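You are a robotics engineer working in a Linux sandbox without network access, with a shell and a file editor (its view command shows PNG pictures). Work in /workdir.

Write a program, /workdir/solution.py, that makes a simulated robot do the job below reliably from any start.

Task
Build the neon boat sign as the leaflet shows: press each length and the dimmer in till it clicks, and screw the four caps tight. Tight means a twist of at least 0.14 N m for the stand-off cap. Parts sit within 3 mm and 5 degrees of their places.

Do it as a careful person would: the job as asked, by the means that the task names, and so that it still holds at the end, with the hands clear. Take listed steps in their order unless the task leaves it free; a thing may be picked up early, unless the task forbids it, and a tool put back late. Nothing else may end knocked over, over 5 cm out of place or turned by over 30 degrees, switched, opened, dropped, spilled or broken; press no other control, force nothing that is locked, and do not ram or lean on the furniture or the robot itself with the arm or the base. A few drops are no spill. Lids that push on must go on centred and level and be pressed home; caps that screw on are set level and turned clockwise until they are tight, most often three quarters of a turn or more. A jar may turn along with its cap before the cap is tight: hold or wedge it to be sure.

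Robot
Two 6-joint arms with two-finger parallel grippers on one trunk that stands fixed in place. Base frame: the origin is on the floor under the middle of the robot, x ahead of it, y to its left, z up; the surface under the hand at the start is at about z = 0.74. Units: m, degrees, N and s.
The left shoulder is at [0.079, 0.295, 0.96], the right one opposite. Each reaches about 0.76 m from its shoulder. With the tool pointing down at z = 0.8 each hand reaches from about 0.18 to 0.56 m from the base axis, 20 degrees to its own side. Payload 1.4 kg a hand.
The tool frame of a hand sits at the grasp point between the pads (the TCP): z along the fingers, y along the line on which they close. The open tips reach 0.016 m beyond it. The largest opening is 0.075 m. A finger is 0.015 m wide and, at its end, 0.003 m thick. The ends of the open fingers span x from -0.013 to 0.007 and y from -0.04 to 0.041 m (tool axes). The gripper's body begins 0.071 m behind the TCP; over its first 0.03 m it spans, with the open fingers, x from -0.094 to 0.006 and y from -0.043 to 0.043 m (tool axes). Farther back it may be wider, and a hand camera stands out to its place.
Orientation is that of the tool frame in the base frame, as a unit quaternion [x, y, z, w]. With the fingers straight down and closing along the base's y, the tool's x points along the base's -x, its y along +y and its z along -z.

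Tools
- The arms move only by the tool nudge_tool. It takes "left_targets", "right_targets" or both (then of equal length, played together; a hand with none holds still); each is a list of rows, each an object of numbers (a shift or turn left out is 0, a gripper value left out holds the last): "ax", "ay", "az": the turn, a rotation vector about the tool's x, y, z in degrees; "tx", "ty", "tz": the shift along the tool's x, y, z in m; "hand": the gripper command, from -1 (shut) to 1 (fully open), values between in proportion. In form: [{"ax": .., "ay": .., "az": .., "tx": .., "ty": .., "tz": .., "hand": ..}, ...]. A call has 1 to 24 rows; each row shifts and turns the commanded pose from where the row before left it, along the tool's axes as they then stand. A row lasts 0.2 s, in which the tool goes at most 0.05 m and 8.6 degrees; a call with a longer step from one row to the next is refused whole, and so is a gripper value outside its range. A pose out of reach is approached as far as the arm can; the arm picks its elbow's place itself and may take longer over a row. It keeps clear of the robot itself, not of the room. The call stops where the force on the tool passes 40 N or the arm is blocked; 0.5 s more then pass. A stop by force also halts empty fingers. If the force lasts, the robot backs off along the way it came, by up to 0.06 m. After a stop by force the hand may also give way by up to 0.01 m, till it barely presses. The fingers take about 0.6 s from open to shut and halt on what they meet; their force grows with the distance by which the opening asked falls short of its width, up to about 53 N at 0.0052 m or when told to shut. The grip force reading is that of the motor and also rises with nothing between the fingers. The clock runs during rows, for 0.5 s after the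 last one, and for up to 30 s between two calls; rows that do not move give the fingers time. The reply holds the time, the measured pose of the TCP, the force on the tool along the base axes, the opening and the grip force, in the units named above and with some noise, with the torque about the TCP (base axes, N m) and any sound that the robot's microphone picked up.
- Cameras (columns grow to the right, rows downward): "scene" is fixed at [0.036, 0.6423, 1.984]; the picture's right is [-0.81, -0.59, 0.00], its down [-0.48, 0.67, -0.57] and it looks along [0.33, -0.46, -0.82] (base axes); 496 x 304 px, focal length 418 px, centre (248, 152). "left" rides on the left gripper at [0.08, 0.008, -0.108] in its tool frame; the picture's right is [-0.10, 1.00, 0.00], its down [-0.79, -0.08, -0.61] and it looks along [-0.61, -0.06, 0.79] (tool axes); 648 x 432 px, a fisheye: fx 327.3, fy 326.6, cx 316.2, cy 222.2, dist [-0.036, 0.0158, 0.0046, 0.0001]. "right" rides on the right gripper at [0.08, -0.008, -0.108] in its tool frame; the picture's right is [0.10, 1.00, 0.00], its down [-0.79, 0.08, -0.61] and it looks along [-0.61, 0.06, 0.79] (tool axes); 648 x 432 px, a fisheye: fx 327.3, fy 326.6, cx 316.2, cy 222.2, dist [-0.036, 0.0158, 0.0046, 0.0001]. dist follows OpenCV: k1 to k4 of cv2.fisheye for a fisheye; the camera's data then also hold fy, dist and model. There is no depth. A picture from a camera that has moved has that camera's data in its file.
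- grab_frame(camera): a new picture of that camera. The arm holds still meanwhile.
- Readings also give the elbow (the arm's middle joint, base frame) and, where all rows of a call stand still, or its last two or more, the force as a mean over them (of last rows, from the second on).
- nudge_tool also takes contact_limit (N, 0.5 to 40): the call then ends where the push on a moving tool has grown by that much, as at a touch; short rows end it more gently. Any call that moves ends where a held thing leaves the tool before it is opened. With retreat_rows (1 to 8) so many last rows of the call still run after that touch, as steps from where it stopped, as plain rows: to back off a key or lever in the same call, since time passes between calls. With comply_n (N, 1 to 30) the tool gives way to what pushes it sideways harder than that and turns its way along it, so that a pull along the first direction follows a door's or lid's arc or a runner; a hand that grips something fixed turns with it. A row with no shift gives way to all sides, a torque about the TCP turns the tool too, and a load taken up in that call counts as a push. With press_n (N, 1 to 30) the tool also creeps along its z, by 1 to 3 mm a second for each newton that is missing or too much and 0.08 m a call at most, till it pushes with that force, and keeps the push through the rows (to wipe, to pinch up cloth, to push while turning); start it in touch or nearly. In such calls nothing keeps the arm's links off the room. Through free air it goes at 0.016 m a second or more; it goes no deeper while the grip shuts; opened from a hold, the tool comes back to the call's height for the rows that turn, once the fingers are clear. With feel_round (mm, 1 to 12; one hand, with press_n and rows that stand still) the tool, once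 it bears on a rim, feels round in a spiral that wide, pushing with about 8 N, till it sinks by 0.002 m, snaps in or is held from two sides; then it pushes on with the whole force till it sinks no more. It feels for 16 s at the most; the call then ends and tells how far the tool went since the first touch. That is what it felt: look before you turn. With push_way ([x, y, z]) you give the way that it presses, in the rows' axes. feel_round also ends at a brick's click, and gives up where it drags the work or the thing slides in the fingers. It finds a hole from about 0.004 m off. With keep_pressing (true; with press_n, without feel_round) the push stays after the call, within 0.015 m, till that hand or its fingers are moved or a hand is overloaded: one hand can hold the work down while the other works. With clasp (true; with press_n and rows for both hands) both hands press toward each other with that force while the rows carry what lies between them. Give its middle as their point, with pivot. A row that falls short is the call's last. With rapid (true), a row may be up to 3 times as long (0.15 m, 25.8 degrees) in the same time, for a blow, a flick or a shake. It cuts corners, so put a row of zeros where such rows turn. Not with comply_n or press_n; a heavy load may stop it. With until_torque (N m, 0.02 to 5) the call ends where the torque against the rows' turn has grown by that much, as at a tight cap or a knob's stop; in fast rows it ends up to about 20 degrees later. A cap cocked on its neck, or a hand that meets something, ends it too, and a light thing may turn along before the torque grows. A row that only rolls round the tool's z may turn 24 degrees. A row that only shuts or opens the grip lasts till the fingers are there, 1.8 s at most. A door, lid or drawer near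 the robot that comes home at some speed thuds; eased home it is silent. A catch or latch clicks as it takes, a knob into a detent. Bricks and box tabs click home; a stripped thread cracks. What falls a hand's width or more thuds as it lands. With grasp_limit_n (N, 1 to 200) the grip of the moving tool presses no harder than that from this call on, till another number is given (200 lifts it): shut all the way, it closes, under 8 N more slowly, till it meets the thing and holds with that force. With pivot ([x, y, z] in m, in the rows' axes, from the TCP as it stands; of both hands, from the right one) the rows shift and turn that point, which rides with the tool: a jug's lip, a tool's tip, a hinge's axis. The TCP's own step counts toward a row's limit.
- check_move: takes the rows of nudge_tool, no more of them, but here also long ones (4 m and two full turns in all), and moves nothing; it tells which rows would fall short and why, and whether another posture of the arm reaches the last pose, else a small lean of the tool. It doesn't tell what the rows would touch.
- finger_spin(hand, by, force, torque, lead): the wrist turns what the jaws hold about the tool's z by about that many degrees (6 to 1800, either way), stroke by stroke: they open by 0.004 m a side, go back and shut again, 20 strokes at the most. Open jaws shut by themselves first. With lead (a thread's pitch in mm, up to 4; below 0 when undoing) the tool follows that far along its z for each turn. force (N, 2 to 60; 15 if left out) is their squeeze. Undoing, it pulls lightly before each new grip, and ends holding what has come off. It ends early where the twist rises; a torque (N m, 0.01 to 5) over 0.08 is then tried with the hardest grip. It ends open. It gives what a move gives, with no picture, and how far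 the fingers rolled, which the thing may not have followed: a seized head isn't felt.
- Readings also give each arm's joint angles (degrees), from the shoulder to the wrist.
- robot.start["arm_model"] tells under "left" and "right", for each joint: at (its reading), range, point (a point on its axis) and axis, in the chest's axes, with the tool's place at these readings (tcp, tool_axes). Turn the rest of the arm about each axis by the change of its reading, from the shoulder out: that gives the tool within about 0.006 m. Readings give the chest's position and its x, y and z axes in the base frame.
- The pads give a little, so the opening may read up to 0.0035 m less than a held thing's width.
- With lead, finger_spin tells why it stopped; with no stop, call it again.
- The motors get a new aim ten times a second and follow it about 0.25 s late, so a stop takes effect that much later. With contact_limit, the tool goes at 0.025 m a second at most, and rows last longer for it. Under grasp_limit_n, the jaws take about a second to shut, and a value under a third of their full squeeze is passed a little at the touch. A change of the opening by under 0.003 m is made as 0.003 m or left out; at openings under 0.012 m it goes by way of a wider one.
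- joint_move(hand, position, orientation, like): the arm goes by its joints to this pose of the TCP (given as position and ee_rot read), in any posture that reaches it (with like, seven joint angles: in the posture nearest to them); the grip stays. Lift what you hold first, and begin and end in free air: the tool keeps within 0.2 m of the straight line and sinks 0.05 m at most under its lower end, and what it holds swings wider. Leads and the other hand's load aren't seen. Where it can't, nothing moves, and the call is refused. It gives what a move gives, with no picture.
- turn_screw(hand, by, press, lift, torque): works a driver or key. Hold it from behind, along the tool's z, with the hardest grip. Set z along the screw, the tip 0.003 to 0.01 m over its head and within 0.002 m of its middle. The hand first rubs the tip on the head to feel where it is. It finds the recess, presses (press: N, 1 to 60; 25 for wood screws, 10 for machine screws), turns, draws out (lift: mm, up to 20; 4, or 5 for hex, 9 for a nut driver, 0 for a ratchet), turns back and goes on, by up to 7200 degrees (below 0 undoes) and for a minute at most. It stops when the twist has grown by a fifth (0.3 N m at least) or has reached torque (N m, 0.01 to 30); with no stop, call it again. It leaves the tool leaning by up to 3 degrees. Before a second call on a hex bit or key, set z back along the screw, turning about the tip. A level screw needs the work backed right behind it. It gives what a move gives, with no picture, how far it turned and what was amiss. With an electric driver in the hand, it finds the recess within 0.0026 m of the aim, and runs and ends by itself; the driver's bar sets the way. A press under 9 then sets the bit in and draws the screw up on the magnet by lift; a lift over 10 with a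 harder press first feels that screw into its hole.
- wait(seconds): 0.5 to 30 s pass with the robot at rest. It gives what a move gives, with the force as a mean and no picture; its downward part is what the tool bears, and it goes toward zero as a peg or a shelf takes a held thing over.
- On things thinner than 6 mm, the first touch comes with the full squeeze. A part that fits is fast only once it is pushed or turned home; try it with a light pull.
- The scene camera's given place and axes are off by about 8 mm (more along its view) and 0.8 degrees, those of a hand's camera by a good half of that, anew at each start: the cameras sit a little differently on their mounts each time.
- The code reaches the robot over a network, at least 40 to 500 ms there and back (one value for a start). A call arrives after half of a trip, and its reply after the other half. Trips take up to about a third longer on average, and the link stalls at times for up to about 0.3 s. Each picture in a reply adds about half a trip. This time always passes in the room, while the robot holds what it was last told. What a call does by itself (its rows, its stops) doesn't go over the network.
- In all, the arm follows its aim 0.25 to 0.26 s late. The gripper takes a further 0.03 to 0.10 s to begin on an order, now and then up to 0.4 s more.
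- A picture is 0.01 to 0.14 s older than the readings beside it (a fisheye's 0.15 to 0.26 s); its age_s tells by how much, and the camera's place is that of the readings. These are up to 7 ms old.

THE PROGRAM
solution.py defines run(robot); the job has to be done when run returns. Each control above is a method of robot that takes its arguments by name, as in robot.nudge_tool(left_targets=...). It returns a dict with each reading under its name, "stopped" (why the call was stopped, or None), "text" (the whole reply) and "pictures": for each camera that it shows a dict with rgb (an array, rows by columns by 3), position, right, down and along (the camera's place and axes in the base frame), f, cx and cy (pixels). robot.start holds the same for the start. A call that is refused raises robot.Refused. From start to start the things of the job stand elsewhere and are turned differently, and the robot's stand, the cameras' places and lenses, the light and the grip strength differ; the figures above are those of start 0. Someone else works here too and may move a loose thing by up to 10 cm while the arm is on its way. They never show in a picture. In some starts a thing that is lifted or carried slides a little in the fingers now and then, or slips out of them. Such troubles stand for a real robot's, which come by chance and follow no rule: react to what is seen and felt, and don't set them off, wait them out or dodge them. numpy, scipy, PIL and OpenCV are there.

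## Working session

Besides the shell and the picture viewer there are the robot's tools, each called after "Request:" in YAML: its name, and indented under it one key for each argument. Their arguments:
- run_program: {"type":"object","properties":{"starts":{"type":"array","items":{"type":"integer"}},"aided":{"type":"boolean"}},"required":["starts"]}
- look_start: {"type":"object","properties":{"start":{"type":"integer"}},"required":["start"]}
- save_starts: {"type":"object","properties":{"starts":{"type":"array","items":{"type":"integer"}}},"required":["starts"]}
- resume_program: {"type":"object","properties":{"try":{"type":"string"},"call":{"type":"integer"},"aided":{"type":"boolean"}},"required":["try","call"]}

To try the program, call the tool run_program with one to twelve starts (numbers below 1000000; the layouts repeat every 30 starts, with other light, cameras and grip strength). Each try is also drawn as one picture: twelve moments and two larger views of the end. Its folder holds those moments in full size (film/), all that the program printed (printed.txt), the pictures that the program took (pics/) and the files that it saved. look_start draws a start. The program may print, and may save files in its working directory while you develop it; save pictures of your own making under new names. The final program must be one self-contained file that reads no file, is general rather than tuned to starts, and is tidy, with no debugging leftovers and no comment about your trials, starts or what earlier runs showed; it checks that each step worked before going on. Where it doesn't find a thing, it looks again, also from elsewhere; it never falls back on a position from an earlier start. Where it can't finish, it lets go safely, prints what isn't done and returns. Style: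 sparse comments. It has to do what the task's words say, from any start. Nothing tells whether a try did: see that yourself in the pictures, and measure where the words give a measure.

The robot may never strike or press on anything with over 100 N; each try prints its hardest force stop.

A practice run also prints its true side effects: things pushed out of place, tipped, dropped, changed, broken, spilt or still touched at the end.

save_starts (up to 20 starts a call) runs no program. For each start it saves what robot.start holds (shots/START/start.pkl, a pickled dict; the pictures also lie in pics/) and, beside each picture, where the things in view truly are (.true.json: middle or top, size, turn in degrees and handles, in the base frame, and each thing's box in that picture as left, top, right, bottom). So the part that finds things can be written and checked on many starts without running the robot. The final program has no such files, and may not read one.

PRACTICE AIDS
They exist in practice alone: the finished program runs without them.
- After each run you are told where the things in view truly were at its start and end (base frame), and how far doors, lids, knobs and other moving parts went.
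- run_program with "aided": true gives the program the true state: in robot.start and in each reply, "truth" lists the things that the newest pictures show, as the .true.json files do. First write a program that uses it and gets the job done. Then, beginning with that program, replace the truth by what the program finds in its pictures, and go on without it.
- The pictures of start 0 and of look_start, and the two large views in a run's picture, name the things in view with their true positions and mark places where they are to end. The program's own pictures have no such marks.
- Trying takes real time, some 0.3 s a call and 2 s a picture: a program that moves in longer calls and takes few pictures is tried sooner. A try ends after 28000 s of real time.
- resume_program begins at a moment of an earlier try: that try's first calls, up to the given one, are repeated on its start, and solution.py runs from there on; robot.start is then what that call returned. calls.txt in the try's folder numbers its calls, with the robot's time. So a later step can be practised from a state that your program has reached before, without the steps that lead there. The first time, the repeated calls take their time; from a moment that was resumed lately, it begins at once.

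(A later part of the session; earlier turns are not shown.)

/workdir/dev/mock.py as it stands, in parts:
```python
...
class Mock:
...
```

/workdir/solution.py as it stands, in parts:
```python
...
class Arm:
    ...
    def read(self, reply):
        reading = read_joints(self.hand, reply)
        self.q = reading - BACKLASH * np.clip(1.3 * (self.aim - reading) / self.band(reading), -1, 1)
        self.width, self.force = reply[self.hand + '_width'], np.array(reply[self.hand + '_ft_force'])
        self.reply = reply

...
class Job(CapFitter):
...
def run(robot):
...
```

```bash
cd /workdir && for i in $(seq 1 56); do pgrep -f dev/mock.py >/dev/null || break; sleep 10; done; tail -n 40 tmp/mock5.txt | cut -c1-200; grep -c Traceback tmp/mock5.txt; head -30 dev/mock.py
```

```text
Setback: the deck line rests on another side than expected
Setback: the mast does not click
Setback: the mast does not click
Setback: the fingers have missed the pennant
Setback: the jib does not click
Setback: the mainsail does not click
Setback: the mainsail does not click
Setback: the long gleam rests on another side than expected
Setback: the long gleam rests on another side than expected
Setback: the long gleam does not lie where it was seen
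Setback: the short gleam does not lie where it was seen
Setback: the short gleam rests on another side than expected
Setback: the fingers have missed the short gleam
Setback: the short gleam does not click
Setback: the short gleam does not click
Setback: the short gleam does not click
Setback: the gull does not click
Setback: the dimmer does not lie where it was seen
Setback: the dimmer does not lie where it was seen
Setback: the dimmer does not lie where it was seen
Setback: the dimmer does not go into its place
Setback: the dimmer does not go into its place
Setback: the dimmer cannot be seated from this grip
Setback: the dimmer does not go into its place
Setback: the dimmer does not lie where it was seen
Setback: the dimmer does not lie where it was seen
Setback: the dimmer does not lie where it was seen
Setback: the dimmer does not lie where it was seen
Setback: the dimmer does not lie where it was seen
Setback: the dimmer does not lie where it was seen
Setback: the dimmer does not lie where it was seen
Setback: the dimmer does not lie where it was seen
Setback: the dimmer does not lie where it was seen
Setback: the dimmer does not lie where it was seen
Setback: the dimmer does not lie where it was seen
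Setback: the dimmer does not lie where it was seen
Setback: the dimmer does not lie where it was seen
Stopped: the time is up
Not done: dimmer, cap, cap
t 4011 cpu 182 fixed 14 MB 271
0
# crude stand-in for the robot: play-operator joints, flat-shaded pictures, height-only contact.  usage: mock.py START [troubles]
import os,sys,time as _t
exec(open('/workdir/dev/plantest.py').read().split("if __name__")[0])
RGB=dict(red=(200,40,40),orange=(240,140,30),yellow=(235,220,60),green=(40,200,60),blue=(30,110,230),purple=(140,60,200),pink=(240,130,190),white=(230,230,230),grey=(130,130,132),steel=(150,150,152))
class Mock:
    class Refused(Exception): pass
    def __init__(s,start,trouble=0):
        s.start=pickle.load(open(f'/workdir/shots/{start%40}/start.pkl','rb'));s.t=0;s.rng=np.random.default_rng(start);s.trouble=trouble
        b,_=setup(start%40);s.board=b.board;s.things=b.things;s.places=b.places
        s.q={h:read_joints(h,s.start) for h in SIDE};s.aim={h:v.copy() for h,v in s.q.items()};s.w={h:.075 for h in SIDE};s.F={h:np.zeros(3) for h in SIDE}
        s.err={h:ERROR_MEAN+ERROR_SPREAD*s.rng.normal(size=18)*.6 for h in SIDE};s.held={};s.text='';s.fixed=[];s.rays={};s.stopped=None;s.turned={}
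        s.tex=np.full((1080,1440,3),45,np.uint8)
        for p in s.places[:14]: cv2.polylines(s.tex,[np.int32((apply(p.seat,p.shape.line)[:,:2]+BOARD_HALF)*4000*16)],False,(150,150,150),11,cv2.LINE_AA,4)
    def tool(s,h,q=None):
        q=s.q[h] if q is None else q;return true_tool(h,s.err[h],q+sag(h,q))
    def reply(s):
        r=dict(time_s=s.t,stopped=s.stopped,text=s.text,pictures={});s.text='';s.stopped=None
        for h,q in s.q.items():
            q=q+BACKLASH*np.clip(s.aim[h]-q,-1,1);side=SIDE[h];r[h+'_joint angles']=[-side*q[0],q[1],0,q[2]+90,q[3],side*q[4]+90,-side*q[5]]
            r[h+'_position']=forward(h,q)[:3,3];r[h+'_width']=s.w[h];r[h+'_ft_force']=s.F[h];r[h+'_moment']=[0,0,0];r[h+'_grip_force']=0
        return r
    def seat_of(s,t,frame):
        for p in s.places:
            if p.shape is t.shape:
                for a in p.shape.turns if t.shape.name!='cap' else [yaw_of(inv(s.board@p.seat)@frame)]:
                    f=s.board@p.seat@pose(turn(2,a))
                    if norm((apply(frame,t.shape.line)-apply(f,t.shape.line))[:,:2]).max()<.0028: return f
    def floor(s,pts): return np.where((abs(apply(inv(s.board),pts)[:,:2])-BOARD_HALF).max(1)<0,BOARD_Z,TABLE_Z)
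    def gap(s,h,q):
        T=s.tool(h,q);pts=apply(T,fingers(s.w[h])[::3]);g=(pts[:,2]-s.floor(pts)).min();s.on=None
```

```bash
cd /workdir && sed -n 30,200p dev/mock.py | cut -c1-260
```

```text
        T=s.tool(h,q);pts=apply(T,fingers(s.w[h])[::3]);g=(pts[:,2]-s.floor(pts)).min();s.on=None
        for t in s.things:
            if t is s.held.get(h,[0])[0]:
                f=T@s.held[h][1];pts=apply(f,t.shape.points[::3]);fl=s.floor(pts);seat=s.seat_of(t,f)
                if fl.max()>.75 and seat is not None: e=apply(f,t.shape.line)[:,2].mean()-BOARD_Z-.003
                else: e=(pts[:,2]-fl-.0085*(fl>.75)).min()
                if e<g: g=e;s.on=(t,seat)
            elif h not in s.held and t.pose[2,3]>.76:
                tip=apply(T,(0,s.w[h]/2+.001,.016))
                if norm((apply(t.pose,t.shape.line)-tip)[:,:2]).min()<.004: g=tip[2]-t.pose[2,3]-.015;s.on=(t,s.seat_of(t,t.pose))
        return g
    def go(s,h,aim):
        assert np.isfinite(aim).all(),'row out of reach'
        lag=(aim+s.aim[h])/2;s.aim[h]=aim;b=np.array([.5,.1+.15*abs(weight_torque(h,s.q[h])[1]),1.15,1.15,1.1,.85])+s.rng.normal(size=6)*.05;q=np.clip(s.q[h],lag-BIAS-b,lag-BIAS+b);s.F[h]=np.zeros(3)
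        if not getattr(s,'free',0) and s.tool(h,q)[2,3]<.9 and s.gap(h,q)<-1e-5 and s.gap(h,q)<s.gap(h,s.q[h]):
            J=jacobian(h,s.q[h])[:3];tau=(s.q[h]-q)*STIFFNESS;s.F[h]=np.linalg.lstsq(J.T,tau,rcond=None)[0];F=s.F[h];lo,hi=s.q[h],q
            for _ in range(6):
                mid=(lo+hi)/2
                if s.gap(h,mid)<0: hi=mid
                else: lo=mid
            q=lo;s.gap(h,hi)
            if s.on and s.on[1] is not None and F[2]>20 and s.on[0] not in s.fixed and s.on[0].shape.name!='cap': s.fixed.append(s.on[0]);s.text+='heard: snap'
        s.q[h]=q
        if h in s.held:
            t=s.held[h][0];t.pose=s.tool(h)@s.held[h][1]
            if t.pose[2,3]>.8 and s.rng.random()<.004*s.trouble: print('  [slips out]',t.shape.name,s.t);s.drop(h);s.w[h]=0
            elif t.pose[2,3]>.8 and s.rng.random()<.01*s.trouble: print('  [slides]',t.shape.name,s.t);s.held[h]=(t,twist(np.array([.003,0,.002,0,.1,0])*s.rng.normal(size=6))@s.held[h][1])
    def drop(s,h):
        t=s.held.pop(h)[0];seat=s.seat_of(t,t.pose)
        if seat is not None and t.pose[2,3]<BOARD_Z+.011: t.pose=seat;return
        f=t.pose@(np.eye(4) if t.shape is t.shape.upright else pose(turn(0,90),(0,.0075,.006)));up=t.shape.upright;z=s.floor(f[None,:3,3])[0];z+=.0085*(z>.75)
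        if f[2,2]>.75 or not up.on_side: t.shape=up;t.pose=flat_pose(*f[:2,3],z,yaw_of(f))
        else: t.shape=up.on_side;t.pose=flat_pose(*apply(f,(0,0,.0075))[:2],z,yaw_of(f)+180*(f[2,1]<0))
    def hand(s,h,v):
        w=.0375*(v+1)
        if h in s.held:
            if w>s.held[h][0].shape.width: s.drop(h);s.w[h]=w
            return
        T=s.tool(h)
        for t in s.things:
            if s.w[h]<.015<w and t.shape is not t.shape.upright:
                tips=apply(inv(t.pose)@T,[(0,y,.016) for y in(-.0065,.0065)]);tip=tips[tips[:,1].argmax()]
                if abs(tip[0])<t.shape.line[-1,0]+.005 and -.003<tip[1]<.009 and tip[2]<.014: t.shape=t.shape.upright;t.pose=t.pose@pose(None,(0,.0135,0))
            p=apply(inv(T)@t.pose,t.shape.line+.007*UP);near=(abs(p[:,0])<.012)&(abs(p[:,1])<s.w[h]/2-t.shape.width/2+.002)&(p[:,2]<.0225)&(p[:,2]>-.005)
            if w<t.shape.width and near.any() and t not in s.fixed:
                s.held[h]=(t,shifted(inv(T)@t.pose,(0,-p[near,1].mean(),0)));s.w[h]=t.shape.width-.0003;return
        s.w[h]=w
    def nudge_tool(s,**k):
        for h in SIDE:
            rows=k.get(h+'_targets',[]);assert len(rows)<=24
            for r in rows:
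                x=np.r_[[r.get(a,0) for a in('tx','ty','tz')],np.radians([r.get(a,0) for a in('ax','ay','az')])];assert np.isfinite(x).all() and norm(x[:3])<.05
                if 'hand' in r: s.hand(h,r['hand'])
                s.free='until_torque' in k or any(v[0].shape.name=='cap' and id(v[0]) in s.turned for v in s.held.values())
                s.go(h,inverse(h,forward(h,s.aim[h])@twist(x)));s.t+=.2
                if 'until_torque' in k and h in s.held:
                    i=id(s.held[h][0]);s.turned[i]=s.turned.get(i,0)+np.degrees(norm(x[3:]))
                    if s.turned[i]>970: s.stopped='the torque grew by the amount asked';s.aim[h]=s.q[h].copy();break
            if rows: s.go(h,s.aim[h])
            for t in s.things:
                if s.trouble and t.pose[2,3]<.745 and not s.held and norm(t.pose[:3,3]-s.tool(h)[:3,3])<.12 and s.rng.random()<.02*s.trouble:
                    f=shifted(t.pose,np.r_[s.rng.uniform(-.07,.07,2),0]);L=apply(f,t.shape.line)
                    if s.floor(apply(f,t.shape.points*(1.3,2,1))).max()<.75 and all(o is t or norm(apply(o.pose,o.shape.line)[:,None]-L).min()>.03 for o in s.things): t.pose=f;print('  [moved]',t.shape.name,s.t)
        s.t+=.8;return s.reply()
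    def joint_move(s,hand,position,orientation,like=None):
        s.aim[hand]=inverse(hand,pose(Rotation.from_quat(orientation).as_matrix(),position));s.go(hand,s.aim[hand]);s.t+=2;return s.reply()
    def grab_frame(s,camera):
        shot=dict(s.start['pictures'][camera]);P=Picture(shot,np.ones(3),MOUNT[camera],0);P.place(s.tool(camera))
        if camera not in s.rays:
            d=(grid(np.arange(432),np.arange(648))[:,::-1]-P.centre)/P.focal;r=norm(d);a=np.linspace(0,1.5,500);a=np.interp(r,a*np.polyval([*P.dist[::-1],1],a*a),a)
            s.rays[camera]=np.float32(np.c_[d*(np.sin(a)/np.maximum(r,1e-9))[:,None],np.cos(a)]).reshape(432,648,3)
        M=inv(s.board)@P.camera;R=s.rays[camera]@np.float32(M[:3,:3].T);k=M[2,3]/np.maximum(-R[...,2],1e-3);at=(M[:2,3]+R[...,:2]*k[...,None]+BOARD_HALF)*4000
        im=cv2.remap(s.tex,*np.float32(at).transpose(2,0,1),cv2.INTER_LINEAR,borderValue=tuple(TABLE_RGB));im=cv2.resize(im,None,fx=2,fy=2)
        def fill(px,c):
            if abs(px).max()<1e4: cv2.fillConvexPoly(im,cv2.convexHull(np.int32((px*2+.5)*16)),c,8,4)
        for t in sorted(s.things,key=lambda t:t.pose[2,3]):
            if apply(inv(P.camera),t.pose[:3,3])[2]>.02:
                r=P.pixels(t.pose,t.shape.rings)
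                for pair in zip(r,r[1:]): fill(np.concatenate(pair),(115,118,116) if t.shape.name=='cap' else RGB[t.shape.colour])
                if t.shape.name=='cap': fill(r[-1],RGB['steel'])
        for c,side in zip(FINGER_CORNERS,(SIDE[camera],-SIDE[camera])):
            c=finger(np.r_[c,[(-.05,.01,-.06)]],side,s.w[camera])
            for idx in ([0,1,2,5,4],[2,3,6,5]): fill(P.pixels(P.tool,c[idx]),(25,25,28))
        shot['rgb']=cv2.resize(im,None,fx=.5,fy=.5,interpolation=cv2.INTER_AREA);s.t+=.4;s.n=getattr(s,'n',0)+1
        if os.environ.get('PICS'): cv2.imwrite('mock%03d.png'%(s.n-1),shot['rgb'][...,::-1])
        r=s.reply();r['pictures']={camera:shot};return r
if __name__=='__main__':
    os.makedirs('/workdir/tmp/m'+sys.argv[1],exist_ok=True);os.chdir('/workdir/tmp/m'+sys.argv[1]);m=Mock(int(sys.argv[1]),float(sys.argv[2]) if sys.argv[2:] else 0)
    import types;sol=types.ModuleType('sol');sys.modules['sol']=sol;exec(compile(open(os.environ.get('SOL','/workdir/solution.py')).read(),'sol.py','exec'),sol.__dict__)
    t0=_t.time();sol.run(m);print('t %.0f cpu %.0f fixed %d MB %d'%(m.t,_t.time()-t0,len(m.fixed),__import__('resource').getrusage(0).ru_maxrss/1000))
```

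```bash
cd /workdir && cat > tmp/mockcaps.py <<'E'
import sys
src=open('/workdir/dev/mock.py').read().split("if __name__")[0];exec(src)
import types,traceback
os.makedirs('/workdir/tmp/mc',exist_ok=True);os.chdir('/workdir/tmp/mc');m=Mock(int(sys.argv[1]),0)
sol=types.ModuleType('sol');sys.modules['sol']=sol;exec(compile(open('/workdir/solution.py').read(),'sol.py','exec'),sol.__dict__)
fill=sol.Job.fill
def only_caps(self,places):
    if places[0].shape.name=='cap': fill(self,places)
sol.Job.fill=only_caps
sol.MOST_TIME=900
sol.run(m);print(m.t)
E
(OMP_NUM_THREADS=1 timeout 200 python3 tmp/mockcaps.py 5 > tmp/mc5.txt 2>&1 &); OMP_NUM_THREADS=1 timeout 200 python3 tmp/mockcaps.py 8 > tmp/mc8.txt 2>&1; sleep 5; cat tmp/mc5.txt tmp/mc8.txt; python3 -m pyflakes solution.py 2>&1 | head; grep -n "dbg\|log(" solution.py | head
```

```text
Traceback (most recent call last):
  File "/workdir/tmp/mockcaps.py", line 2, in <module>
    src=open('/workdir/dev/mock.py').read().split("if __name__")[0];exec(src)
                                                                    ~~~~^^^^^
  File "<string>", line 3
    exec(open('/workdir/dev/plantest.py').read().split("
                                                       ^
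SyntaxError: unterminated string literal (detected at line 3)
Traceback (most recent call last):
  File "/workdir/tmp/mockcaps.py", line 2, in <module>
    src=open('/workdir/dev/mock.py').read().split("if __name__")[0];exec(src)
                                                                    ~~~~^^^^^
  File "<string>", line 3
    exec(open('/workdir/dev/plantest.py').read().split("
                                                       ^
SyntaxError: unterminated string literal (detected at line 3)
python3.13: No module named pyflakes
```

```bash
cd /workdir && sed -i "s/.split(\"if __name__\")\[0\];exec(src)/.rsplit(\"if __name__\",1)[0];exec(src)/" tmp/mockcaps.py
(OMP_NUM_THREADS=1 timeout 200 python3 tmp/mockcaps.py 5 > tmp/mc5.txt 2>&1 &); OMP_NUM_THREADS=1 timeout 200 python3 tmp/mockcaps.py 8 > tmp/mc8.txt 2>&1; sleep 5; cat tmp/mc5.txt; echo ---; cat tmp/mc8.txt
```

```text
---
Not done: wave, wave, hull, deck line, mast, pennant, jib, mainsail, horizon, sun, long gleam, short gleam, gull, gull, dimmer, cap, cap, cap, cap
858.2000000000385
```

```bash
cd /workdir && cat tmp/mc5.txt; python3 - <<'E'
s=open('/workdir/tmp/mockcaps.py').read()
s=s.replace("if places[0].shape.name=='cap': fill(self,places)","if places[0].shape.name=='cap': print('before',[(p.state,round(p.turned)) for p in places],m.t,flush=True);fill(self,places);print('after',[(p.state,round(p.turned)) for p in places],m.t,flush=True)")
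open('/workdir/tmp/mockcaps.py','w').write(s)
E
(OMP_NUM_THREADS=1 timeout 200 python3 tmp/mockcaps.py 5 > tmp/mc5.txt 2>&1 &); OMP_NUM_THREADS=1 timeout 200 python3 tmp/mockcaps.py 8 > tmp/mc8.txt 2>&1; sleep 5; cat tmp/mc5.txt; echo ---; cat tmp/mc8.txt
```

```text
Stopped: the time is up
Not done: wave, wave, hull, deck line, mast, pennant, jib, mainsail, horizon, sun, long gleam, short gleam, gull, gull, dimmer, cap, cap
977.8000000000453
before [('empty', 0), ('empty', 0), ('empty', 0), ('empty', 0)] 87.00000000000043
after [('empty', 0), ('seated', 927), ('empty', 0), ('seated', 949)] 954.4000000000418
before [('empty', 0), ('seated', 927), ('empty', 0), ('seated', 949)] 973.8000000000446
Stopped: the time is up
Not done: wave, wave, hull, deck line, mast, pennant, jib, mainsail, horizon, sun, long gleam, short gleam, gull, gull, dimmer, cap, cap
977.8000000000453
---
before [('empty', 0), ('empty', 0), ('empty', 0), ('empty', 0)] 87.80000000000041
after [('empty', 0), ('empty', 0), ('empty', 0), ('empty', 0)] 461.9999999999872
before [('empty', 0), ('empty', 0), ('empty', 0), ('empty', 0)] 481.5999999999864
after [('empty', 0), ('empty', 0), ('empty', 0), ('empty', 0)] 855.000000000038
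Not done: wave, wave, hull, deck line, mast, pennant, jib, mainsail, horizon, sun, long gleam, short gleam, gull, gull, dimmer, cap, cap, cap, cap
858.2000000000385
```

```bash
cd /workdir && sed "s#/workdir/solution.py#/workdir/tmp/solution_035.py#" tmp/mockcaps.py > tmp/mockcaps35.py; (OMP_NUM_THREADS=1 timeout 200 python3 tmp/mockcaps35.py 5 > tmp/mc5.txt 2>&1 &); OMP_NUM_THREADS=1 timeout 200 python3 tmp/mockcaps35.py 8 > tmp/mc8.txt 2>&1; sleep 5; cat tmp/mc5.txt; echo ---; cat tmp/mc8.txt; cp -r src tmp/src_037; cp solution.py tmp/solution_037.py; python3 -m py_compile solution.py && echo ok; grep -n "open(\|pickle\|truth\|#dbg" solution.py | head; head -30 solution.py
```

```text
before [('empty', 0), ('empty', 0), ('empty', 0), ('empty', 0)] 87.00000000000043
after [('empty', 0), ('seated', 927), ('empty', 0), ('seated', 949)] 954.4000000000418
---
before [('empty', 0), ('empty', 0), ('empty', 0), ('empty', 0)] 87.80000000000041
after [('empty', 0), ('empty', 0), ('empty', 0), ('empty', 0)] 461.9999999999872
before [('empty', 0), ('empty', 0), ('empty', 0), ('empty', 0)] 481.5999999999864
after [('empty', 0), ('empty', 0), ('empty', 0), ('empty', 0)] 855.000000000038
Not done: wave, wave, hull, deck line, mast, pennant, jib, mainsail, horizon, sun, long gleam, short gleam, gull, gull, dimmer, cap, cap, cap, cap
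858.2000000000385
ok
"""Builds the neon boat sign with two arms, working from the hand cameras."""
import contextlib
import copy
import functools
import itertools
import re

import cv2
import numpy as np
from scipy.spatial.transform import Rotation

TABLE_Z = 0.74
BOARD_Z = 0.7665
UP = np.array([0.0, 0.0, 1.0])
DOWN = np.diag([-1.0, 1.0, -1.0])
SIDE = {'left': 1, 'right': -1}


class Trouble(Exception):
    """A step did not work out; it may be tried again."""


# ---------------------------------------------------------------- geometry

def pose(rot=None, pos=(0.0, 0.0, 0.0)):
    rot, pos = np.eye(3) if rot is None else np.asarray(rot), np.asarray(pos, float)
    out = np.zeros(np.broadcast_shapes(rot.shape[:-2], pos.shape[:-1]) + (4, 4))
    out[..., :3, :3], out[..., :3, 3], out[..., 3, 3] = rot, pos, 1
    return out
```

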